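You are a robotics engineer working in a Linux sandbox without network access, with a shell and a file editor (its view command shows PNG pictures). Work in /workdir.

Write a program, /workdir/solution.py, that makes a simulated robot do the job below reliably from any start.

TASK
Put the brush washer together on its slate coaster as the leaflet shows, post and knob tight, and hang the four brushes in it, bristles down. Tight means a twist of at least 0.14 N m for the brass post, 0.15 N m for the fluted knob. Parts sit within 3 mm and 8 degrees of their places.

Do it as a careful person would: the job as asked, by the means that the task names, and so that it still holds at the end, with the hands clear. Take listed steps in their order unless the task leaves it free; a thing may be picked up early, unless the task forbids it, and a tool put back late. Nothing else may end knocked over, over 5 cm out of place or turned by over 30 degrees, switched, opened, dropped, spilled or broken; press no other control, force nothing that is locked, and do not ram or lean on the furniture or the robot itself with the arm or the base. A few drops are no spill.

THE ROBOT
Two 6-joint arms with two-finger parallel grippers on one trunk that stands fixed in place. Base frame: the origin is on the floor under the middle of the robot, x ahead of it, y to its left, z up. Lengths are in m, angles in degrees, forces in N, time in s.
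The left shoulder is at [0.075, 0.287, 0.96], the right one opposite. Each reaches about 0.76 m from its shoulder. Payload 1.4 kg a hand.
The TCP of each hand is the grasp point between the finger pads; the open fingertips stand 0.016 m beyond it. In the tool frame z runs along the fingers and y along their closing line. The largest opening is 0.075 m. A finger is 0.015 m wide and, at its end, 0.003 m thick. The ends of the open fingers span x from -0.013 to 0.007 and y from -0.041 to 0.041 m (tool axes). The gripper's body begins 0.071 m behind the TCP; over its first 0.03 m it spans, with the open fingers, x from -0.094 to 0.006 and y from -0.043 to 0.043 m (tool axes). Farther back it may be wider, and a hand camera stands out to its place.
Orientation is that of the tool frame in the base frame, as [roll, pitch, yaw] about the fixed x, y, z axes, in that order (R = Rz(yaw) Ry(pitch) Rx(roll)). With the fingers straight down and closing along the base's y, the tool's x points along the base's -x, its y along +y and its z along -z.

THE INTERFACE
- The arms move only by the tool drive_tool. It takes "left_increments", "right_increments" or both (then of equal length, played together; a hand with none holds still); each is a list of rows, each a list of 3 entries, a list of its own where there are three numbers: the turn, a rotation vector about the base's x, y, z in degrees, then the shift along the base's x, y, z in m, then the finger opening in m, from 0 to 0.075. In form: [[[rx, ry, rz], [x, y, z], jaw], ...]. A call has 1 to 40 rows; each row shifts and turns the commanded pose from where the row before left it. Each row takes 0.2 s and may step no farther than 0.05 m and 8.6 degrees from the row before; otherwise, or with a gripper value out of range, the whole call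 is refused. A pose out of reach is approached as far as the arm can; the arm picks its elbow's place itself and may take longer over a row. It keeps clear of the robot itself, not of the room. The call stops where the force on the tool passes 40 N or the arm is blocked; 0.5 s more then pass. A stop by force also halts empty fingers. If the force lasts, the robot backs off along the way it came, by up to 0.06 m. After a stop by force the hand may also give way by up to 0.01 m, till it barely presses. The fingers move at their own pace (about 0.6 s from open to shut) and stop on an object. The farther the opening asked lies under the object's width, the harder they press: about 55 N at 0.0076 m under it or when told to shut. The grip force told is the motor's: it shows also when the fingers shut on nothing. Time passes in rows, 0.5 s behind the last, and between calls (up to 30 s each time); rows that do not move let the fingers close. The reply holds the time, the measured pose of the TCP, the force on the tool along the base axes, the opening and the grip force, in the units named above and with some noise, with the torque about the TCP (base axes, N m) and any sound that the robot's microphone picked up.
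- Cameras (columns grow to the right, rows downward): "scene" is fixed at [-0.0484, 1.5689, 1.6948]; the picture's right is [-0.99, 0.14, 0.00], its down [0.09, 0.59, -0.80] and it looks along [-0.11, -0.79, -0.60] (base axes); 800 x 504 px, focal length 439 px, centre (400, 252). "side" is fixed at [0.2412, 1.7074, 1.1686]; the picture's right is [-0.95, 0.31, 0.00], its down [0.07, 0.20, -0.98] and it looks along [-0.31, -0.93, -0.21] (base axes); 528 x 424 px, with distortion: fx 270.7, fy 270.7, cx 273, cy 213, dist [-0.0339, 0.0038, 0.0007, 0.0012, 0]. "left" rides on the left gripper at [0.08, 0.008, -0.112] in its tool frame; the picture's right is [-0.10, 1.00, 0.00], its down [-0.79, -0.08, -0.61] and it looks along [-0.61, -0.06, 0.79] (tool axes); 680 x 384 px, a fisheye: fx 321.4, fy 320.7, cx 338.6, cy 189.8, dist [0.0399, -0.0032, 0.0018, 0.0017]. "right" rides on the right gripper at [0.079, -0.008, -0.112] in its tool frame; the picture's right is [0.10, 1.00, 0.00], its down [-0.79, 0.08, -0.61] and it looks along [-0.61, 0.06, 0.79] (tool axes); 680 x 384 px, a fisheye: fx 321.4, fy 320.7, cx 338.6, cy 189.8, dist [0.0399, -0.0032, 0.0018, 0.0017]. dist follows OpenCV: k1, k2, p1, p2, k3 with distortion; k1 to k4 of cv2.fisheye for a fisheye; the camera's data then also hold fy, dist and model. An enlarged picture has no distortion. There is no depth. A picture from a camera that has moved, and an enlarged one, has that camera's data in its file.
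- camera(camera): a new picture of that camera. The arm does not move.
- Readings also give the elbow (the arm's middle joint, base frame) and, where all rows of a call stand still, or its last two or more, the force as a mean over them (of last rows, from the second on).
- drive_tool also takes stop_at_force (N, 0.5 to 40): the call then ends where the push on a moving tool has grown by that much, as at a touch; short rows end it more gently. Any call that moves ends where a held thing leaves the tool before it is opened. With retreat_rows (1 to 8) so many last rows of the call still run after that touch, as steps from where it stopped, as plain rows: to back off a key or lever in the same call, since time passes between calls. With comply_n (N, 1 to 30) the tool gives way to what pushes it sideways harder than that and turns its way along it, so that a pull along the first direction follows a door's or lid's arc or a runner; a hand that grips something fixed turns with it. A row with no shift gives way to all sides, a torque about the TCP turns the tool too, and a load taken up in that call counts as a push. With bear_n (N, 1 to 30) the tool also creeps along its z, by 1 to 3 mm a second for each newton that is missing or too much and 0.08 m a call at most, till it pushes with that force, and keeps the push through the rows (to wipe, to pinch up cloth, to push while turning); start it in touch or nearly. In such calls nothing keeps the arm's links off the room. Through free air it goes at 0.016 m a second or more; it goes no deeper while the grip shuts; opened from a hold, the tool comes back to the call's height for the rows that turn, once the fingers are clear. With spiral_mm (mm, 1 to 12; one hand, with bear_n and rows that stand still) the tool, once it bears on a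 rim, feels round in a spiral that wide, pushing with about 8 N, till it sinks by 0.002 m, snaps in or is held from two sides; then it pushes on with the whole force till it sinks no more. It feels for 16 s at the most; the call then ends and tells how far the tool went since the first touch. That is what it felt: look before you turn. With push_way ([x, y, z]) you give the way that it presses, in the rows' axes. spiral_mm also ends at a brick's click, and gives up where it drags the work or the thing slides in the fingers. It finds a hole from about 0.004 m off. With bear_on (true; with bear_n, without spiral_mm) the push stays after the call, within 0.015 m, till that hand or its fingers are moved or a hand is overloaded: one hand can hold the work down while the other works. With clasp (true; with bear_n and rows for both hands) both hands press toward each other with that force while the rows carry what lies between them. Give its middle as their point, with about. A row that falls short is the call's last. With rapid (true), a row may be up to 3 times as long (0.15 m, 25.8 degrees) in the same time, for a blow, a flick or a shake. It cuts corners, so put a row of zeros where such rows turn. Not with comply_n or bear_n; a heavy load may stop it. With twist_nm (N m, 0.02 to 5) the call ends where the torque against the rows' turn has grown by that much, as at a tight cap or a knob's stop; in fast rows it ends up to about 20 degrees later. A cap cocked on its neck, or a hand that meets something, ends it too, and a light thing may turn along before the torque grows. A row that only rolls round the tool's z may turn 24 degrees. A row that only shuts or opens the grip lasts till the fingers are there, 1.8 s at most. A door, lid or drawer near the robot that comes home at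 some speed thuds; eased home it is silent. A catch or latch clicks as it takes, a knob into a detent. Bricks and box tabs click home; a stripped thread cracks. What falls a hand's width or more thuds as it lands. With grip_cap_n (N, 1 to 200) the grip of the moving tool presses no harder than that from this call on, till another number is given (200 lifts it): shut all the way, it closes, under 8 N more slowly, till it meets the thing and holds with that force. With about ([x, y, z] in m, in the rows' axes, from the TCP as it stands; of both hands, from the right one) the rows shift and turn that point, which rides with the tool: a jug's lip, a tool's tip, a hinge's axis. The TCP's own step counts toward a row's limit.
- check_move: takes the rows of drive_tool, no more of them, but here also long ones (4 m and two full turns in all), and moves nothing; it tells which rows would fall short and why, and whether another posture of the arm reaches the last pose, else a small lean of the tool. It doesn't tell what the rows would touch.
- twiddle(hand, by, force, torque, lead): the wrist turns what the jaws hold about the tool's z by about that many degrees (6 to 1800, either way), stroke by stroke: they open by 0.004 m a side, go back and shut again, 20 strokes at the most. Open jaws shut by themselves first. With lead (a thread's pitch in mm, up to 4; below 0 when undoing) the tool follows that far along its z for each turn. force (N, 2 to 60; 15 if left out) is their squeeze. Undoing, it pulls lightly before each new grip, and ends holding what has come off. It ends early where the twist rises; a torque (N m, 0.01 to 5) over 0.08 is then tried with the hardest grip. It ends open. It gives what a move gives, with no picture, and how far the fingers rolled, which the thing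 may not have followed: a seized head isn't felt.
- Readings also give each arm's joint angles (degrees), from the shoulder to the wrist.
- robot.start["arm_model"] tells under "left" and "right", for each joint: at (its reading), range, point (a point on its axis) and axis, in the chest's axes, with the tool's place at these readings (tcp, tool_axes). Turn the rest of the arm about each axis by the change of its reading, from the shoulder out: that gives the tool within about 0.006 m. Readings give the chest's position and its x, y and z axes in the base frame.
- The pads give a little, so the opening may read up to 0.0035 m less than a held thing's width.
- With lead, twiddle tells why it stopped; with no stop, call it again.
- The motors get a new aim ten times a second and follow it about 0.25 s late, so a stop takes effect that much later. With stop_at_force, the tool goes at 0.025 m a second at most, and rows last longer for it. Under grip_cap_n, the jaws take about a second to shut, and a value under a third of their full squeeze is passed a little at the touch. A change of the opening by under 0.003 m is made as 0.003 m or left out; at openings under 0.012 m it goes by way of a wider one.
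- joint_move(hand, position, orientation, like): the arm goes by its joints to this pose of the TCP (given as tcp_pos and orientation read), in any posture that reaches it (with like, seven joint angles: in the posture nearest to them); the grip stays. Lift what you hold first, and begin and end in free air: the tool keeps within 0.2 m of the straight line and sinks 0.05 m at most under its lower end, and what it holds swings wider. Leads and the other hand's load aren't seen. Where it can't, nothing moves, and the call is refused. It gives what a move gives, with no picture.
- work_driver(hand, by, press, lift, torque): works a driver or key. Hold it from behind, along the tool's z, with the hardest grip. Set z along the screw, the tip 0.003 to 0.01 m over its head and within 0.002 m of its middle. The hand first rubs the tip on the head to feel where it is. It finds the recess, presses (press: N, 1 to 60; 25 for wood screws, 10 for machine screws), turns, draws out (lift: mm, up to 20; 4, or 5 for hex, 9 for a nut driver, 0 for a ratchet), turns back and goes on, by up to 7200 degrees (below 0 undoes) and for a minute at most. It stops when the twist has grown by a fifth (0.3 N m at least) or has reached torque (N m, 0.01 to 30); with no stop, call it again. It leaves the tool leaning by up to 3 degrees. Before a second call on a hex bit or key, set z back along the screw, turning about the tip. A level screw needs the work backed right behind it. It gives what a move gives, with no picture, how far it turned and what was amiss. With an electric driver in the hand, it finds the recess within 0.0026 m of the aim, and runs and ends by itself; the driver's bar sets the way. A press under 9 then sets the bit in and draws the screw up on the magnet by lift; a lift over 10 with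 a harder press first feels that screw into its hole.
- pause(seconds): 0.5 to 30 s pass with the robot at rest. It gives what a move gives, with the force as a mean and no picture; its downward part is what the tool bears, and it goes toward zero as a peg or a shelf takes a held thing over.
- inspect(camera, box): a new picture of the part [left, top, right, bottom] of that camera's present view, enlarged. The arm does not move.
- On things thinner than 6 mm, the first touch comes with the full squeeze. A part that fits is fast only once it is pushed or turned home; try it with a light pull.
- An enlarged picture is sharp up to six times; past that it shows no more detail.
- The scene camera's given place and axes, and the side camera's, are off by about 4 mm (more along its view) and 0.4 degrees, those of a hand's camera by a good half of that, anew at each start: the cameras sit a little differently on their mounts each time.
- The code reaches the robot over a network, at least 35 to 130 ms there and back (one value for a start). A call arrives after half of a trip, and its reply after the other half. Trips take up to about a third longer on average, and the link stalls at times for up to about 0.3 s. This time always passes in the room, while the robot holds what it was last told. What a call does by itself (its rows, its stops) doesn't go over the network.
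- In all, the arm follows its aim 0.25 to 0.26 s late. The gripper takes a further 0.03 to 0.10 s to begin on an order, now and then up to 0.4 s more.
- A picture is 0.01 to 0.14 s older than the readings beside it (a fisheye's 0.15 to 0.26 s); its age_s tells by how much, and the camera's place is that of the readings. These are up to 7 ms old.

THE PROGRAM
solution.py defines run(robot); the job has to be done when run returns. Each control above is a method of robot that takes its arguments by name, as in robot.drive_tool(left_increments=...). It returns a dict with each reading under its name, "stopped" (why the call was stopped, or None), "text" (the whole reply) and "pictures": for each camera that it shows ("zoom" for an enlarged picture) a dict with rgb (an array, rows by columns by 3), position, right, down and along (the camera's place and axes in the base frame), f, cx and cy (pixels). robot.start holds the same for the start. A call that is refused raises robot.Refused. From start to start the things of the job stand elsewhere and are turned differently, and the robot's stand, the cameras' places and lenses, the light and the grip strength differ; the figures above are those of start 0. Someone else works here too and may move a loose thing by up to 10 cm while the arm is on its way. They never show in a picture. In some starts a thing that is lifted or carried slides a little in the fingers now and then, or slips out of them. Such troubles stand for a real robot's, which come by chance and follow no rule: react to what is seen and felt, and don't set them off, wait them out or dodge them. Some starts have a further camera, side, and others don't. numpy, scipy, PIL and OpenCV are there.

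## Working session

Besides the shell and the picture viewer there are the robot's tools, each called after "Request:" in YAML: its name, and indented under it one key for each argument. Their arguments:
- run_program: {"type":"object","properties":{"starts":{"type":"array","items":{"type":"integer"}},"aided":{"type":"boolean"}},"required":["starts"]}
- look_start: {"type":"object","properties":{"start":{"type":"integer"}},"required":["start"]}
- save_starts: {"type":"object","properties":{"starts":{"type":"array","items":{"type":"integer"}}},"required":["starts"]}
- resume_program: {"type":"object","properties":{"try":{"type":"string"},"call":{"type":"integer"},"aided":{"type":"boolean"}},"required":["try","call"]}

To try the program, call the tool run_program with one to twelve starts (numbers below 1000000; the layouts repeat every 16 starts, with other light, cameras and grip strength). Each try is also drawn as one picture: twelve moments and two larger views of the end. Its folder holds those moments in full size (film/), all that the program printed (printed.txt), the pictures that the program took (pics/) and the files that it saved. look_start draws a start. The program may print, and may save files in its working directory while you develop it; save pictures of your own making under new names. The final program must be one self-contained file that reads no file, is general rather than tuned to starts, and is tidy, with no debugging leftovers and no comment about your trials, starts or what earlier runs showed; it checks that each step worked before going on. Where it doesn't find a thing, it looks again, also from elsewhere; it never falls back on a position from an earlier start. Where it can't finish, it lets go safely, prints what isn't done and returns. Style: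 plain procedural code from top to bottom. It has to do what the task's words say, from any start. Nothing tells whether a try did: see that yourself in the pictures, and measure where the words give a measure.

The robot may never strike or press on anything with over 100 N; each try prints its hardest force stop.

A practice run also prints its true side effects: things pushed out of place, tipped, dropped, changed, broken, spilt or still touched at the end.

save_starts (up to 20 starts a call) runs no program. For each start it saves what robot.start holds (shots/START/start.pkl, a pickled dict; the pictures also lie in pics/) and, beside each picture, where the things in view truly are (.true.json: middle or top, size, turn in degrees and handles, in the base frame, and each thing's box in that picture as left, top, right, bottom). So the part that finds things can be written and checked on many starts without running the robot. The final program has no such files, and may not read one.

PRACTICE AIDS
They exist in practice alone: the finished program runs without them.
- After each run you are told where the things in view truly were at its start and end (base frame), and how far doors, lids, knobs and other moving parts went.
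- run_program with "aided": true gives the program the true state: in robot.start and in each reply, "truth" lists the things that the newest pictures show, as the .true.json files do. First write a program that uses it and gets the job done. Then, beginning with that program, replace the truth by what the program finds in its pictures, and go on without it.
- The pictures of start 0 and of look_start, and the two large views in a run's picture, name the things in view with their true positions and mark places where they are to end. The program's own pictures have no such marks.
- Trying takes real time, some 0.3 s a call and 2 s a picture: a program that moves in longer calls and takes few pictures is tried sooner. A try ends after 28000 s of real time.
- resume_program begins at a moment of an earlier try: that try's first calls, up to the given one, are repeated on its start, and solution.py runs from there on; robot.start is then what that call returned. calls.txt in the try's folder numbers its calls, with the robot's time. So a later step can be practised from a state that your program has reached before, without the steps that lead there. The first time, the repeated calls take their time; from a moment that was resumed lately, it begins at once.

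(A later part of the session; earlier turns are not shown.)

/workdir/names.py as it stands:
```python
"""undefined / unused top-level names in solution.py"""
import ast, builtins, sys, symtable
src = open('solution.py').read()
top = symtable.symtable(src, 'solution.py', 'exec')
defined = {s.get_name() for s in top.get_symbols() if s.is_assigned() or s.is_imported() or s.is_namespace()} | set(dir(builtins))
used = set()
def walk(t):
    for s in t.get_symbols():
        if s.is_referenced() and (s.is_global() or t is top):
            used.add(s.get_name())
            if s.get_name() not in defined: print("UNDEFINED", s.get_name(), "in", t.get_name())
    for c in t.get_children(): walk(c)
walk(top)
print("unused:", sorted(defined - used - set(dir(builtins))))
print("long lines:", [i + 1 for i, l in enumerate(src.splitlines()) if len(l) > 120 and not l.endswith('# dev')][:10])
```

```bash
cd /workdir && cat build.py && python3 build.py final && wc solution.py && python3 names.py; sed -n 1,400p solution.py
```

```text
import sys,glob,re,base64,zlib
final=len(sys.argv)>1 and sys.argv[1]=='final'
out=''
files=sorted(glob.glob('src/[0-8]*.py'))
for f in files: out+=open(f).read()
if final:
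    out=''.join(l for l in out.splitlines(True) if not l.rstrip().endswith('# dev'))
else:
    out+=open('src/90_dev.py').read()
    open('lib.py','w').write(out)
    for f in sys.argv[1:]:
        if f.endswith('.pkl'): out+='\n\nBLOB = %r\n'%base64.b64encode(zlib.compress(open(f,'rb').read()))
        else: out+='\n\n'+open(f).read()
open('solution.py','w').write(out)
compile(out,'solution.py','exec')
 1959 11734 85769 solution.py
unused: ['ConvexHull', '_', 'run']
long lines: []
"""Puts the brush washer together on its coaster and hangs the four brushes in it.

The hand cameras measure every part by fitting its outline.  One Kalman filter holds the poses of the
parts together with the errors of both arms and cameras, so each picture also calibrates the robot.
Lengths are in metres and angles in degrees, but for the part drawings, which are in millimetres.
"""
import copy
import itertools
import re
import time

import cv2
import numpy as np
from scipy.linalg import block_diag
from scipy.spatial import ConvexHull

MM = 0.001
TABLE = 0.74
UP = np.array([0.0, 0.0, 1.0])
SIDE = {"left": 1, "right": -1}
OTHER = {"left": "right", "right": "left"}
BRUSHES = ["brush %d" % number for number in (1, 2, 3, 4)]
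STEPS = ["pot", "sieve", "post", "holder", "knob"] + BRUSHES
S = {}


class Trouble(Exception):
    """A step went wrong, and may be tried again."""


class Defeat(Exception):
    """The job can't be finished."""


# ---------------------------------------------------------------- geometry

def vec(*values):
    return np.array(values, float)


def norm(v):
    return float(np.linalg.norm(v))


def unit(v):
    return np.asarray(v) / (norm(v) + 1e-12)


def skew(v):
    return np.array([[0, -v[2], v[1]], [v[2], 0, -v[0]], [-v[1], v[0], 0]])


def rot(v):
    return cv2.Rodrigues(np.asarray(v, float))[0]


def rotvec(R):
    v = vec(R[2, 1] - R[1, 2], R[0, 2] - R[2, 0], R[1, 0] - R[0, 1]) / 2
    if np.trace(R) < 0:
        return cv2.Rodrigues(np.ascontiguousarray(R))[0].ravel()
    return unit(v) * np.arctan2(norm(v), (np.trace(R) - 1) / 2) if norm(v) > 1e-6 else v


def rx(a):
    return rot([np.radians(a), 0, 0])


def ry(a):
    return rot([0, np.radians(a), 0])


def rz(a):
    return rot([0, 0, np.radians(a)])


def frame(R=np.eye(3), p=(0, 0, 0)):
    T = np.eye(4)
    T[:3, :3], T[:3, 3] = R, p
    return T


def shift(x=0.0, y=0.0, z=0.0):
    return frame(p=(x, y, z))


def inv(T):
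    return frame(T[:3, :3].T, -T[:3, :3].T @ T[:3, 3])


def apply(T, points):
    return np.asarray(points) @ T[:3, :3].T + T[:3, 3]


def expo(y):
    return frame(rot(y[:3]), y[3:])


def logo(T):
    return np.append(rotvec(T[:3, :3]), T[:3, 3])


def adjoint(T):
    A = np.zeros((6, 6))
    A[:3, :3] = A[3:, 3:] = T[:3, :3]
    A[3:, :3] = skew(T[:3, 3]) @ T[:3, :3]
    return A


def turn_about(point, R):
    return frame(R, point - R @ point)


def swing(a, b):
    """The shortest turn that takes direction a to direction b."""
    axis = np.cross(a, b)
    return rot(unit(axis) * np.arctan2(norm(axis), np.dot(a, b)))


def angle(a, b):
    return float(np.degrees(np.arctan2(norm(np.cross(a, b)), np.dot(a, b))))


def heading(v):
    return float(np.degrees(np.arctan2(v[1], v[0])))


def wrap(a, period=360):
    return (a + period / 2) % period - period / 2


def between(A, B, t):
    R = rot(t * rotvec(B[:3, :3] @ A[:3, :3].T)) @ A[:3, :3]
    return frame(R, A[:3, 3] + t * (B[:3, 3] - A[:3, 3]))


def cost(option):
    return option[0]


def matrix_root(P):
    values, vectors = np.linalg.eigh(P)
    return vectors * np.sqrt(np.maximum(values, 0))


def spread(degrees, millimetres):
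    """Standard deviations of a pose, from one number or three for its turn and for its place."""
    return np.append(np.radians(degrees) * np.ones(3), np.asarray(millimetres) * MM * np.ones(3))


# ---------------------------------------------------------------- the arm

DOWN = np.diag([-1.0, 1.0, -1.0])
LOW = vec(-148, -88, 2, -88, 2, -118)
HIGH = vec(173, 118, 175, 88, 178, 118)
UPPER_ARM, FOREARM, WRIST_DROP, HAND = 0.264, vec(0.245, 0, 0.06), 0.074, vec(0.044, 0, 0.1663)
FOREARM_RISE = heading(FOREARM[[0, 2]])


def arm_base(hand):
    return vec(0.06, 0.3 * SIDE[hand], 0.96)


def azimuth(hand, point):
    return heading(point - arm_base(hand))


def attitude(yaw, tilt):
    """Fingers down, then tipped forward by tilt and turned to point along yaw."""
    return rz(yaw) @ ry(-tilt) @ DOWN


def chain(hand, q):
    """A point and the axis of each joint, and the pose of the tool."""
    side = SIDE[hand]
    R1 = rz(-side * q[0])
    R2, R3, R4 = R1 @ ry(q[1]), R1 @ ry(q[1] + q[2] - 90), R1 @ ry(q[1] + q[2] + q[3] - 180)
    R5 = R4 @ rx(side * (q[4] - 90))
    R6 = R5 @ rz(side * q[5]) @ DOWN
    shoulder = arm_base(hand) + 0.02 * R1[:, 0]
    elbow = shoulder + UPPER_ARM * R2[:, 2]
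    wrist = elbow + R3 @ FOREARM
    centre = wrist - WRIST_DROP * R4[:, 2]
    points = np.array([arm_base(hand), shoulder, elbow, wrist, centre, centre])
    axes = np.array([-side * UP, R1[:, 1], R1[:, 1], R1[:, 1], side * R4[:, 0], side * R5[:, 2]])
    return points, axes, frame(R6, centre + R6 @ HAND)


def joints(hand, T):
    """The joint angles for a pose of the tool; out of reach, those of the stretched arm."""
    side = SIDE[hand]
    centre = apply(T, -HAND) - arm_base(hand)
    back = rz(-heading(centre))
    M = back @ T[:3, :3] @ DOWN
    pitch, lean, roll = np.degrees([np.arctan2(M[0, 2], M[2, 2]), np.arcsin(np.clip(-M[1, 2], -1, 1)),
                                    np.arctan2(M[1, 0], M[1, 1])])
    wrist = back @ centre + WRIST_DROP * ry(pitch)[:, 2] - vec(0.02, 0, 0)
    fore = norm(FOREARM)
    bend = np.arccos(np.clip((wrist @ wrist - UPPER_ARM ** 2 - fore ** 2) / (2 * UPPER_ARM * fore), -1, 1))
    q2 = np.degrees(np.arctan2(wrist[0], wrist[2])
                    - np.arctan2(fore * np.sin(bend), UPPER_ARM + fore * np.cos(bend)))
    q3 = np.degrees(bend) + FOREARM_RISE
    return vec(-side * heading(centre), q2, q3, pitch + 180 - q2 - q3, 90 + side * lean, side * roll)


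def posture(hand, T):
    """The joint angles that the arm reads when its tool truly is at T."""
    return joints(hand, inv(S[hand]["mounting"]) @ T) + S[hand]["bias"]


def slack(hand, T):
    """How many degrees the arm keeps from its joint limits and from awkward postures at this pose."""
    q = posture(hand, T)
    return min((q - LOW).min(), (HIGH - q).min(), (q[2] - FOREARM_RISE - 20) * 0.6, 162 - q[2], 72 - abs(q[4] - 90),
               q[1] + 45)


def weight_torques(points, axes, T):
    """Roughly what each joint bears of the arm's weight, in N m."""
    centres = np.array([(points[1] + points[2]) / 2, (points[2] + points[3]) / 2, points[3], points[4],
                        apply(T, vec(-0.039, 0, -0.086))])
    masses = vec(1.47, 0.98, 0.46, 0.35, 0.7)
    torques = np.zeros(6)
    for j in range(1, 6):
        lever = masses[j - 1:] @ (centres[j - 1:] - points[j])
        torques[j] = 9.81 * (lever[0] * axes[j][1] - lever[1] * axes[j][0])
    return torques


# ---------------------------------------------------------------- what is known of arms and things

OFFSET, PLAY, SAG, GAIN, BASE, FLANGE = (slice(i, i + 6) for i in range(0, 36, 6))
PLAY_SPREAD = np.radians([0.17, 0.1, 0.1, 0.15, 0.25, 0.25])
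ARM_SPREAD = np.concatenate([np.radians([0.8, 0.7, 0.8, 2.5, 2.2, 2.0]), PLAY_SPREAD,
                             np.radians([0, 0.08, 0.25, 0.6, 0.8, 0]), np.radians(np.full(6, 0.35)),
                             spread([0.4, 1.0, 0.4], [10, 8, 5]), spread(0.8, 2)])
MID_POSTURE, MID_TORQUE = vec(0, 30, 90, 50, 90, 0), vec(0, 9, 5.4, 0.5, 0, 0)
THINGS = {}


def new_states(sigma):
    n = len(S["x"])
    S["x"] = np.append(S["x"], np.zeros(len(sigma)))
    S["P"] = np.pad(S["P"], (0, len(sigma)))
    S["P"][n:, n:] = np.diag(sigma ** 2)
    return slice(n, n + len(sigma))


def mounting(hand):
    """How the arm's foot stands off its nominal place."""
    base = frame(p=arm_base(hand))
    return base @ expo(S["x"][S[hand]["states"]][BASE]) @ inv(base)


def true_tool(hand, read):
    """Where the tool truly is when it reads so, and how that depends on the arm's states."""
    x = S["x"][S[hand]["states"]]
    q = joints(hand, read)
    points, axes, nominal = chain(hand, q)
    load, bend = weight_torques(points, axes, nominal) - MID_TORQUE, np.radians(q - MID_POSTURE)
    points, axes, T = chain(hand, q + np.degrees(x[OFFSET] + x[PLAY] + x[SAG] * load + x[GAIN] * bend))
    T = mounting(hand) @ T @ inv(nominal) @ read @ expo(x[FLANGE])
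    screws = adjoint(mounting(hand)) @ np.hstack([axes, np.cross(points, axes)]).T
    return T, np.hstack([screws, screws, screws * load, screws * bend, adjoint(frame(p=arm_base(hand))), adjoint(T)])


def reading_for(hand, T):
    """What the tool reads when it truly is at T."""
    read = T
    for _ in range(4):
        read = read @ inv(true_tool(hand, read)[0]) @ T
    return read


def pose_and_slopes(name):
    J = np.zeros((6, len(S["x"])))
    if name is None:
        return np.eye(4), J
    if name in SIDE:
        T, J[:, S[name]["states"]] = true_tool(name, S[name]["read"])
        return T, J
    thing = THINGS[name]
    T, J = pose_and_slopes(thing["on"])
    T = T @ thing["at"] @ expo(S["x"][thing["states"]])
    J[:, thing["states"]] += adjoint(T)
    return T, J


def pose(name):
    return pose_and_slopes(name)[0]


def put(name, on, at, sigma):
    """Forgets where a thing was and takes it to sit at a pose on another (None: the room)."""
    if name not in THINGS:
        THINGS[name] = {"states": new_states(sigma)}
    k = THINGS[name]["states"]
    THINGS[name].update(on=on, at=at, lost=False)
    S["x"][k] = S["P"][k, :] = S["P"][:, k] = 0
    S["P"][k, k] = np.diag(sigma ** 2)


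def known(name):
    """Whether the place of a thing, and of all that it rests on, is known."""
    return name is None or name in SIDE or name in THINGS and not THINGS[name]["lost"] and known(THINGS[name]["on"])


def remembered():
    return copy.deepcopy((S["x"], S["P"], THINGS))


def recall(memory):
    S["x"], S["P"], things = copy.deepcopy(memory)
    THINGS.clear()
    THINGS.update(things)


def attach(name, on):
    """From now on the thing moves with another; what is known of its pose is kept."""
    (T, J), (carrier, carrier_slopes) = pose_and_slopes(name), pose_and_slopes(on)
    k = THINGS[name]["states"]
    F = np.eye(len(S["x"]))
    F[k] = adjoint(inv(T)) @ (J - carrier_slopes)
    S["P"] = F @ S["P"] @ F.T
    S["x"][k] = 0
    THINGS[name].update(on=on, at=inv(carrier) @ T)


def loosen(name, sigma, about=None):
    """Allows for the thing having moved, by sigma in its own axes or in those of the pose about."""
    k = THINGS[name]["states"]
    A = np.eye(6) if about is None else adjoint(inv(pose(name)) @ about)
    S["P"][k, k] += (A * sigma ** 2) @ A.T


def pin(H, sigma):
    """Takes the quantities with the slopes H to be right as they stand, to within sigma."""
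    S["P"] -= S["P"] @ H.T @ np.linalg.solve(H @ S["P"] @ H.T + sigma ** 2 * np.eye(len(H)), H @ S["P"])


def anchor_room():
    """No picture tells where the room's origin is, so it is tied to the mean of the arms' feet."""
    H = np.zeros((3, len(S["x"])))
    for hand, side in SIDE.items():
        slopes = H[:, S[hand]["states"]]
        slopes[:, BASE][:, 2:5] = np.eye(3)
        slopes[0, OFFSET][0] = -side
    pin(H, 0.1 * MM)


def relative(names, viewer):
    """The poses of things in a viewer's frame and their slopes, each in the thing's own axes."""
    V, viewer_slopes = pose_and_slopes(viewer)
    both = [pose_and_slopes(name) for name in names]
    return [inv(V) @ T for T, _ in both], np.vstack([adjoint(inv(T)) @ (J - viewer_slopes) for T, J in both])


def fuse(names, viewer, measured, floor, left):
    """Takes in relative poses that were fitted under the filter's own prior, widened by floor.

    The model is only roughly linear, so a tenth of each correction is kept as doubt.
    """
    before = S["x"].copy()
    for _ in range(4):
        expected, G = relative(names, viewer)
        P = S["P"] + np.diag((0.1 * (S["x"] - before)) ** 2)
        prior = G @ P @ G.T + floor
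        gain = np.linalg.solve(prior, G @ P).T
        miss = np.concatenate([logo(inv(a) @ b) for a, b in zip(expected, measured)])
        S["x"] = before + gain @ (miss + G @ (S["x"] - before))
    P -= gain @ (prior - left) @ gain.T
    S["P"] = (P + P.T) / 2


def note_reading(hand, read):
    """A joint that moves may take up its play anew, and the model holds less well far from where it was."""
    arm = S[hand]
    moved = abs(joints(hand, read) - joints(hand, arm["read"]))
    kept = np.exp(-np.maximum(moved - 0.05, 0) / 1.5 - moved.max() / 15)
    k = np.arange(len(S["x"]))[arm["states"]]
    play = k[PLAY]
    S["x"][play] *= kept
    S["P"][play, :] *= kept[:, None]
    S["P"][:, play] *= kept
    S["P"][play, play] += PLAY_SPREAD ** 2 * (1 - kept ** 2)
    S["P"][k, k] += (ARM_SPREAD * 0.03) ** 2 * min(moved.max() / 60, 1)
    arm["read"], arm["mounting"] = read, mounting(hand)
    arm["bias"] = np.clip(joints(hand, read) - joints(hand, inv(arm["mounting"]) @ pose(hand)), -6, 6)


# ---------------------------------------------------------------- drawings of the parts (mm)

def turned(profile, tubes, x=0, y=0, smooth=()):
    """A turned part: the corners (radius, height) of its profile, and tubes (inner, outer, foot, top) as its body."""
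    return {"circles": [(x, y, r, z) for i, (r, z) in enumerate(profile) if i not in smooth],
            "cones": [(x, y, *a, *b) for a, b in zip(profile, profile[1:]) if b[1] > a[1]],
            "tubes": [(x, y, *tube) for tube in tubes], "lines": []}


def joined(*shapes):
    return {key: [item for shape in shapes for item in shape.get(key, [])]
```

```bash
cd /workdir && sed -n 400,830p solution.py
```

```text
    return {key: [item for shape in shapes for item in shape.get(key, [])]
            for key in ("circles", "cones", "tubes", "lines")}


def stud(foot, top):
    return turned([(3.88, foot), (3.85, top - 11), (3.75, top - 1.65), (3, top)],
                  [(0, 3.9, foot, top - 1.6), (0, 3, foot, top)])


def hexagon(radius, foot, top):
    corners = [(radius * np.cos(a), radius * np.sin(a)) for a in np.radians(np.arange(7) * 60)]
    return {"lines": [((*a, top), (*b, top)) for a, b in zip(corners, corners[1:])]
            + [((*a, foot), (*b, foot)) for a, b in zip(corners, corners[1:])]
            + [((*a, foot), (*a, top)) for a in corners[:6]], "tubes": [(0, 0, 0, radius * 0.93, foot, top)]}


RINGS = [(28, 0), (0, 28), (-28, 0), (0, -28)]
SHAPES = {
    "coaster": turned([(68, 1), (68, 16), (66, 23), (49, 23), (47, 16)],
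                      [(0, 68, 0, 16), (49, 66, 0, 23)]),
    "pot": joined(turned([(46, 1.8), (46, 56), (42.9, 56), (42.9, 4)], [(43, 46, 0, 56), (0, 46, 0, 4)]), stud(4, 55)),
    "sieve": turned([(40.5, 0), (40.5, 9), (9, 9), (9, 40), (4.5, 40)], [(0, 40.5, 0, 9), (4.5, 9, 0, 40)]),
    "post": joined(hexagon(8.97, 0, 52), stud(52, 85)),
    "block": turned([], [(11, 25, 0, 24)]),
    "holder": joined(turned([(11, 0), (11, 22), (4.5, 22)], [(4.5, 11, 0, 22)], smooth=[0]),
                     *[turned([(10.5, 0), (10.5, 10), (6, 10)], [(5.5, 10.5, 0, 10)], x, y) for x, y in RINGS],
                     {"tubes": [(x * 0.52, y * 0.52, 0, 5, 0, 9) for x, y in RINGS]}),
    "knob": turned([(4, 0), (13, 0), (13, 13), (12, 17)], [(0, 13, 0, 13), (0, 12, 0, 17)]),
    "brush": turned([(0.5, 0), (3.65, 12), (3.8, 22.5), (4.55, 53), (4.55, 76), (6.4, 76), (6.4, 115), (4, 166)],
                    [(0, 3.7, 12, 53), (0, 4.55, 53, 76), (0, 6.4, 76, 115), (0, 5, 115, 140), (0, 4, 140, 170)],
                    smooth=[0, 1, 6, 7]),
}
SYMMETRY = {"post": 60, "holder": 90}
FINGER_CORNERS = np.array([[5.3, 2.7, 15.8], [5.7, 7.5, -12], [5.7, 20, -42], [4.7, 0.2, 15.9], [-6.7, 0.1, 15.1],
                           [-25.1, 0.4, -7.7], [-53.6, 2.7, -38]])
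FINGER_EDGES = [(0, 1), (1, 2), (3, 4), (4, 5), (5, 6), (0, 3)]
FINGER_BLOCKS = [[(x, y, z) for z, back, thick in levels for x in (6.8, back) for y in (-0.7, thick)]
                 for levels in (((17, -7.5, 3.6), (-12, -31, 8.5)), ((-12, -31, 8.5), (-42, -61, 22)),
                                ((-42, -61, 22), (-72, -96, 26)))]
BODY_BLOCKS = [list(itertools.product((-95, 7), (-45, 45), (-84, -58))),
               list(itertools.product((-76, -12), (-32, 32), (-200, -84)))]
FINGER_FACES = [np.unique(ConvexHull(block).equations.round(6), axis=0) for block in FINGER_BLOCKS]
BODY_FACES = [np.unique(ConvexHull(block).equations.round(6), axis=0) for block in BODY_BLOCKS]


def kind(name):
    return name.split()[0]


def shape_of(name):
    if kind(name) == "fingers":
        half = S[THINGS[name]["on"]]["width"] / MM / 2
        return joined({"lines": [tuple((FINGER_CORNERS[i] + [0, half, 0]) * [1, side, 1] for i in edge)
                                 for side in (1, -1) for edge in FINGER_EDGES]})
    return SHAPES[kind(name)]


def outline(shape, eye, step):
    """Points and tangents along the edges of a shape and along its sides as seen from eye."""
    points, tangents, lines = [], [], list(shape["lines"])
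    for x, y, r, z in shape["circles"]:
        a = np.linspace(0, 2 * np.pi, int(max(8, 2 * np.pi * r / step)), endpoint=False)
        points.append(np.stack([x + r * np.cos(a), y + r * np.sin(a), z + 0 * a], 1))
        tangents.append(np.stack([-np.sin(a), np.cos(a), 0 * a], 1))
    for x, y, r0, z0, r1, z1 in shape["cones"]:
        cosine = (r0 + (r1 - r0) / (z1 - z0) * (eye[2] - z0)) / (np.hypot(eye[0] - x, eye[1] - y) + 1e-9)
        if abs(cosine) < 1:
            for a in np.arctan2(eye[1] - y, eye[0] - x) + np.arccos(cosine) * vec(-1, 1):
                lines.append([(x + r * np.cos(a), y + r * np.sin(a), z) for r, z in ((r0, z0), (r1, z1))])
    for a, b in lines:
        way = np.subtract(b, a)
        count = int(max(1, norm(way) / step))
        points.append(a + np.outer((np.arange(count) + 0.5) / count, way))
        tangents.append(np.tile(unit(way), (count, 1)))
    return np.concatenate(points), np.concatenate(tangents)


def behind_tubes(tubes, points, eye, shrink):
    ray = eye - points
    rise = np.where(abs(ray[:, 2]) < 1e-9, 1e-9, ray[:, 2])
    flat = ray[:, 0] ** 2 + ray[:, 1] ** 2 + 1e-9
    hidden = np.zeros(len(points), bool)
    for x, y, inner, outer, foot, top in tubes:
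        ends = (foot + shrink - points[:, 2]) / rise, (top - shrink - points[:, 2]) / rise
        px, py = points[:, 0] - x, points[:, 1] - y
        nearest = -(px * ray[:, 0] + py * ray[:, 1]) / flat
        miss = (px * px + py * py) / flat - nearest ** 2
        half = np.sqrt(np.maximum((outer - shrink) ** 2 / flat - miss, 0))
        enter = np.maximum(np.maximum(np.minimum(*ends), 0), nearest - half)
        leave = np.minimum(np.minimum(np.maximum(*ends), 1), nearest + half)
        half = np.sqrt(np.maximum((inner + shrink) ** 2 / flat - miss, 0)) if inner else -1
        hidden |= (leave > enter) & ((enter < nearest - half) | (leave > nearest + half))
    return hidden


def behind_block(faces, points, eye):
    height, slope = points @ faces[:, :3].T + faces[:, 3], (eye - points) @ faces[:, :3].T + 1e-12
    enter = np.where(slope < 0, -height / slope, 0).max(1)
    leave = np.where(slope > 0, -height / slope, 1).min(1)
    return np.minimum(leave, 1) > np.maximum(enter, 0)


def behind_hand(points, eye, width):
    """Which points a hand hides; all in its tool frame, in mm."""
    hidden = np.zeros(len(points), bool)
    for faces in BODY_FACES:
        hidden |= behind_block(faces, points, eye)
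    for side, faces in itertools.product((1, -1), FINGER_FACES):
        hidden |= behind_block(faces, *(v * [1, side, 1] - [0, width / 2, 0] for v in (points, eye)))
    return hidden


def unhidden(points, scene, shrink):
    """Which points no thing hides; the points and the scene's poses are in the camera's frame."""
    shown = np.ones(len(points), bool)
    for name, Z in scene.items():
        local = apply(inv(Z), points[shown]) / MM, inv(Z)[:3, 3] / MM
        if kind(name) == "fingers":
            shown[shown] = ~behind_hand(*local, S[THINGS[name]["on"]]["width"] / MM)
        else:
            shown[shown] = ~behind_tubes(shape_of(name)["tubes"], *local, shrink)
    return shown


def visible_outline(name, scene, step):
    """The part of a thing's outline that nothing hides."""
    Z, shape = scene[name], shape_of(name)
    eye = inv(Z)[:3, 3] / MM
    points, tangents = outline(shape, eye, step)
    if kind(name) == "fingers":
        inner = abs(points[:, 1]) < abs(points[:, 1]).min() + 3
        shown = ~inner | (points[:, 2] > 15.5) | ((points[:, 1] - eye[1]) * np.sign(points[:, 1]) > 3)
    else:
        shown = ~behind_tubes(shape["tubes"], points, eye, 0.35)
        shown[shown] = unhidden(apply(Z, points[shown] * MM), {key: Y for key, Y in scene.items() if key != name}, 0.2)
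    return points[shown] * MM, tangents[shown]


# ---------------------------------------------------------------- measuring in pictures

SLIDE = spread([0.15, 3, 0.15], [2, 0, 2])
PICTURE_DELAY = 0.3


def pixels(pic, points):
    """Where points of the camera's frame fall in its picture."""
    if pic.get("model") == "fisheye":
        r = np.hypot(points[..., 0], points[..., 1]) + 1e-12
        t, k = np.arctan2(r, points[..., 2]), pic["dist"]
        scale = t * np.polyval([k[3], k[2], k[1], k[0], 1], t * t) / r
    else:
        scale = 1 / np.maximum(points[..., 2], 1e-3)
    return np.stack([pic["cx"] - 0.5 + pic["f"] * scale * points[..., 0],
                     pic["cy"] - 0.5 + pic.get("fy", pic["f"]) * scale * points[..., 1]], -1)


def inside(pic, u, border=4):
    return ((u > border) & (u < vec(*pic["rgb"].shape[1::-1]) - 1 - border)).all(-1)


def sample(image, u, how=cv2.INTER_LINEAR):
    u = u.astype(np.float32)
    return cv2.remap(image, u[..., 0], u[..., 1], how)


def prepared(pic):
    """Adds the picture's smoothed and log brightness, its grain, and a field that tells which way its edges run."""
    pic = dict(pic, soft=cv2.GaussianBlur(pic["rgb"].astype(np.float32) + 20, (0, 0), 0.9))
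    pic["log"] = np.log(pic["soft"])
    gx, gy = cv2.Sobel(pic["log"], -1, 1, 0) / 8, cv2.Sobel(pic["log"], -1, 0, 1) / 8
    xx, xy, yy = (gx * gx).sum(2), (gx * gy).sum(2), (gy * gy).sum(2)
    pic["grain"] = max(0.004, float(np.sqrt(np.median(xx + yy))))
    pic["field"] = np.dstack([xx - yy, 2 * xy]) / (xx + yy + (3 * pic["grain"]) ** 2)[..., None]
    return pic


def projected(pic, Z, points, tangents):
    """Pixels and normals of the outline points in the picture, and their slopes by the thing's pose."""
    seen = apply(Z, points)
    u = pixels(pic, seen)
    keep = inside(pic, u) & (seen[:, 2] > 0.01)
    seen, u, points, tangents = seen[keep], u[keep], points[keep], tangents[keep]
    D = np.stack([(pixels(pic, seen + 1e-5 * Z[:3, i]) - u) / 1e-5 for i in range(3)], -1)
    along = np.einsum("nij,nj->ni", D, tangents)
    normals = along[:, ::-1] * [-1, 1] / (np.linalg.norm(along, axis=1, keepdims=True) + 1e-9)
    return u, normals, np.concatenate([np.cross(points[:, None], D), D], -1)


def outline_step(pic, Z):
    return norm(Z[:3, 3]) / MM * (2 / pic["f"] + 0.6 / 321)


def edges_in(pic, name, scene):
    return projected(pic, scene[name], *visible_outline(name, scene, outline_step(pic, scene[name])))


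def edge_votes(field, u, normals):
    v = sample(field, u)
    return v[..., 0] * (normals[:, 0] ** 2 - normals[:, 1] ** 2) + v[..., 1] * 2 * normals[:, 0] * normals[:, 1]


def nearest_edges(pic, u, normals, reach):
    """How far along each normal the likeliest edge lies, and how far it can be trusted."""
    steps = np.arange(-np.ceil(reach) - 2, np.ceil(reach) + 2.01, 0.5)
    along = normals[:, ::-1] * [1, -1]
    profile = sum(sample(pic["soft"], (u + side * along)[:, None] + steps[:, None] * normals[:, None], cv2.INTER_CUBIC)
                  for side in (-1.5, 0, 1.5))
    profile /= profile.mean(1, keepdims=True) + 1
    slope, steps = np.linalg.norm(profile[:, 2:] - profile[:, :-2], axis=2), steps[2:-2]
    a, b, c = slope[:, :-2], slope[:, 1:-1], slope[:, 2:]
    merit = ((b >= a) & (b > c)) * b / (b + 6 * pic["grain"]) * np.exp(-(steps / reach) ** 2)
    pick = np.arange(len(u)), merit.argmax(1)
    a, b, c = a[pick], b[pick], c[pick]
    trust = (merit[pick] > 0) * b ** 4 / (b ** 4 + (1.8 * pic["grain"]) ** 4)
    return (steps[pick[1]] + 0.25 * (a - c) / np.minimum(a - 2 * b + c, -1e-9)) * (trust > 0), trust


def rough_fit(pic, u, normals, slopes, prior):
    """Searches the few ways in which the outline may lie far off; gives the step and what stays open."""
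    root = matrix_root(prior)
    _, size, ways = np.linalg.svd(np.einsum("ni,nij->nj", normals, slopes) @ root / np.sqrt(len(u)), False)
    count = min(3, int((size > 1.2).sum()))
    if count == 0:
        return np.zeros(6), 0.0
    few = slice(None, None, len(u) // 250 + 1)
    ways, step = root @ ways[:count].T, max(1.0, (np.prod(7 * size[:count]) / 12000) ** (1 / count))
    best, span = np.zeros(count), 3.5 * size[:count]
    for _ in range(2):
        axes = [np.arange(-np.ceil(s / step), np.ceil(s / step) + 1) * step / k for s, k in zip(span, size)]
        grid = best + np.stack(np.meshgrid(*axes), -1).reshape(-1, count)
        moved = u[few] + np.einsum("nij,gj->gni", slopes[few] @ ways, grid)
        votes = edge_votes(cv2.GaussianBlur(pic["field"], (0, 0), 0.9 * step), moved, normals[few]).mean(1)
        best = grid[(votes * np.exp(-0.02 * (grid ** 2).sum(1))).argmax()]
        span, step = np.full(count, 2 * step), max(1.0, step / 2.5)
    return ways @ best, step + (size[count] if count < len(size) else 0)


def fit(pic, names, scene, prior, y):
    """Fits the outlines of things together, from a first guess y; gives their poses and how well each matches."""
    scene, start = dict(scene), [scene[name] for name in names]
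    blocks = [slice(6 * i, 6 * i + 6) for i in range(len(names))]
    doubt, reach, zoom = prior * (0.15 if y.any() else 1), 0.0, pic["f"] / 321

    def place():
        for name, Z, k in zip(names, start, blocks):
            scene[name] = Z @ expo(y[k])

    place()
    for name, k in zip(names, blocks):
        u, normals, slopes = edges_in(pic, name, scene)
        if len(u) > 15:
            step, vague = rough_fit(pic, u, normals, slopes, doubt[k, k])
            A = np.einsum("ni,nij->nj", normals, slopes) / np.sqrt(len(u)) / 2
            gain = doubt[:, k] @ np.linalg.inv(np.eye(6) + A.T @ A @ doubt[k, k]) @ A.T @ A
            y = y + doubt[:, k] @ np.linalg.solve(doubt[k, k], step)
            doubt, reach = doubt - gain @ doubt[k], max(reach, vague)
            place()
    last = 1.2 + 0.15 * zoom
    first = min(12, last + 1 + 1.5 * reach)
    for turn, reach in enumerate(np.append(np.geomspace(first, last, 7), [last, last])):
        if turn % 4 == 0:
            outlines = [visible_outline(name, scene, outline_step(pic, scene[name])) for name in names]
        rows, match = [], {}
        for name, k, line in zip(names, blocks, outlines):
            u, normals, slopes = projected(pic, scene[name], *line)
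            off, trust = nearest_edges(pic, u, normals, reach) if len(u) else (np.zeros(0), np.zeros(0))
            A = np.zeros((len(u), len(y)))
            A[:, k] = np.einsum("ni,nij->nj", normals, slopes)
            rows.append((A, off, trust))
            good = trust * (abs(off) < 0.6 * last)
            match[name] = float(good.mean()) if len(u) > 25 else 0.0
        A, off, trust = (np.concatenate(column) for column in zip(*rows))
        step = np.zeros(len(y))
        for _ in range(4):
            weight = trust / (1 + ((off - A @ step) / (0.35 * reach)) ** 2) / (0.6 + 0.15 * zoom) ** 2
            H = A.T @ (A * weight[:, None])
            doubt = prior @ np.linalg.inv(np.eye(len(y)) + H @ prior)
            step = doubt @ (A.T @ (weight * off) + H @ y) - y
        y = y + step
        place()
    surprise = float(y @ np.linalg.solve(prior, y))
    return {"poses": [scene[name] for name in names], "doubt": doubt, "match": match,
            "merit": sum(match.values()) - surprise / 200}


def scene_from(hand):
    view = inv(pose("camera " + hand))
    return {name: view @ pose(name) for name in THINGS if kind(name) != "camera" and known(name)}


def drawing_error(Z):
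    """What a fit may be off by however sharp the picture: a little turn and shift, more along the view."""
    sight = inv(Z)[:3, 3]
    floor = np.diag(spread(0.06, 0.04) ** 2)
    floor[3:, 3:] += np.outer(sight, sight) * 0.002 ** 2
    return floor


def best_fit(hand, pic, names, tries=6):
    """Fits things where the filter expects them and, till all match well, from other poses that it allows."""
    expected, G = relative(names, "camera " + hand)
    floor = block_diag(*map(drawing_error, expected))
    prior, scene, results = G @ S["P"] @ G.T + floor, scene_from(hand), []
    for attempt in range(tries):
        guess = matrix_root(prior) @ np.random.default_rng(attempt).normal(size=len(prior)) * (attempt > 0)
        results.append(dict(fit(pic, names, scene, prior, guess), floor=floor))
        if min(results[-1]["match"].values()) > 0.72:
            break
    return max(results, key=lambda result: result["merit"])


def in_view(hand, pic, name):
    return known(name) and len(edges_in(pic, name, scene_from(hand))[0]) > 25


def measure(hand, pic, names, tries=6):
    """Updates the filter with those things that the picture shows where they may be; gives how well each matches."""
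    names = [name for name in names if in_view(hand, pic, name)]
    held = [name for name in names if THINGS[name]["on"] in SIDE and name in STEPS]
    while names:
        result = best_fit(hand, pic, names, tries)
        worst = min(names, key=result["match"].get)
        if held and (result["match"][held[0]] < 0.68 or result["surprise"] > 45):
            loosen(held[0], 2 * SLIDE, pose(THINGS[held[0]]["on"]))
            held = []
        elif result["match"][worst] > 0.53:
            fuse(names, "camera " + hand, result["poses"], result["floor"], result["doubt"])
            return result["match"]
        else:
            names.remove(worst)
    return {}


def measure_turn(hand, pic, name):
    """Measures a part of known place that may be turned any way about its axis."""
    def merit(turn):
        THINGS[name]["at"] = at @ frame(rz(turn))
        return best_fit(hand, pic, [name], 1)["merit"] if in_view(hand, pic, name) else 0

    before, at = remembered(), THINGS[name]["at"]
    loosen(name, spread([0, 0, 5], 0))
    merit(max(wrap(np.arange(0, SYMMETRY[name], 10), SYMMETRY[name]), key=merit))
    seen = measure(hand, pic, [name])
    if not seen:
        recall(before)
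    return seen


def measure_parts(hand, pic, names):
    """Measures parts together, and then singly those that were missed; those that aren't round may have turned."""
    seen = measure(hand, pic, names)
    for name in [name for name in names if name not in seen]:
        if name in SYMMETRY:
            seen.update(measure_turn(hand, pic, name))
        elif len(names) > 1:
            seen.update(measure(hand, pic, [name]))
    return seen


def camera_pose(pic):
    u, _, vt = np.linalg.svd(np.stack([pic["right"], pic["down"], pic["along"]], 1))
    return frame(u @ vt, pic["position"])


def take_picture(hand, points=None):
    """The hand camera's whole view, or an enlarged part of it around some points of the room."""
    time.sleep(PICTURE_DELAY)
    if points is None:
        reply = S["robot"].camera(camera=hand)
    else:
        u = pixels(S[hand]["lens"], apply(inv(pose("camera " + hand)), points))
        low, high = np.clip(u.min(0), 0, [680, 384]), np.clip(u.max(0), 0, [680, 384])
        size = int(np.clip((high - low).max() + 14, 114, 380))
        corner = np.clip((low + high - size) / 2, 0, vec(680, 384) - size).astype(int)
        reply = S["robot"].inspect(camera=hand, box=[int(v) for v in (*corner, *(corner + size))])
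    pic = reply["pictures"][hand if points is None else "zoom"]
    note_reading(hand, camera_pose(pic) @ inv(S[hand]["mount"]))
    return prepared(pic)


def extent(name, at, margin=0.0):
    """Points that enclose a thing at a pose."""
    a = np.radians(np.arange(0, 360, 45))
    points = [(x + (r + margin) * np.cos(t), y + (r + margin) * np.sin(t), z)
              for x, y, _, r, foot, top in shape_of(name)["tubes"] for z in (foot - margin, top + margin) for t in a]
    return apply(at, np.array(points) * MM)


def doubt_of(name, viewer):
    """By how much the place of a thing may be off as a viewer sees it (one standard deviation)."""
    G = relative([name], viewer)[1][3:]
    return float(np.sqrt(np.linalg.eigvalsh(G @ S["P"] @ G.T)[-1]))


def close_up(hand, name):
    return take_picture(hand, extent(name, pose(name), 3 + 2 * doubt_of(name, "camera " + hand) / MM))


def look(hand, name):
    """Measures a thing in an enlarged picture; gives how well it matches, 0 if it isn't seen."""
    return measure_parts(hand, close_up(hand, name), [name]).get(name, 0.0)


def look_widely(hand, name, allowances, about, least=0.6):
    """Looks for a thing that may have moved, allowing for ever more till it matches well; tells if it is seen."""
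    before, results = remembered(), []
    for sigma in allowances:
        recall(before)
        loosen(name, sigma, about)
        results.append((look(hand, name) - 0.04 * len(results), remembered()))
        if cost(results[-1]) > 0.74:
            break
    match, memory = max(results, key=cost)
    recall(memory if match > least else before)
    return match > least


# ---------------------------------------------------------------- keeping clear

def beads(corners, step, radius=0.0):
    """Balls (x, y, z, radius) along a line through corners."""
    points = np.concatenate([np.linspace(a, b, int(norm(np.subtract(b, a)) / step) + 1, endpoint=False)
                             for a, b in zip(corners, corners[1:])] + [corners[-1:]])
    return np.column_stack([points, np.full(len(points), radius)])


FINGER_SIDE = [(6, 24, -66), (6, 24, -50), (6, 13, -29), (6, 7.5, -12), (6, 2.7, 16), (-7, 2.7, 16), (-28, 8, -8),
               (-45, 13, -27), (-66, 20, -43), (-94, 24, -52), (-94, 24, -66)]
FINGER_BALLS = np.concatenate([beads(FINGER_SIDE, 7), beads([(x, 0, z) for x, _, z in FINGER_SIDE], 7),
                               beads([(-82, 12, -59), (-6, 12, -59)], 13, 12)]) * MM
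BODY_BALLS = np.concatenate([
```

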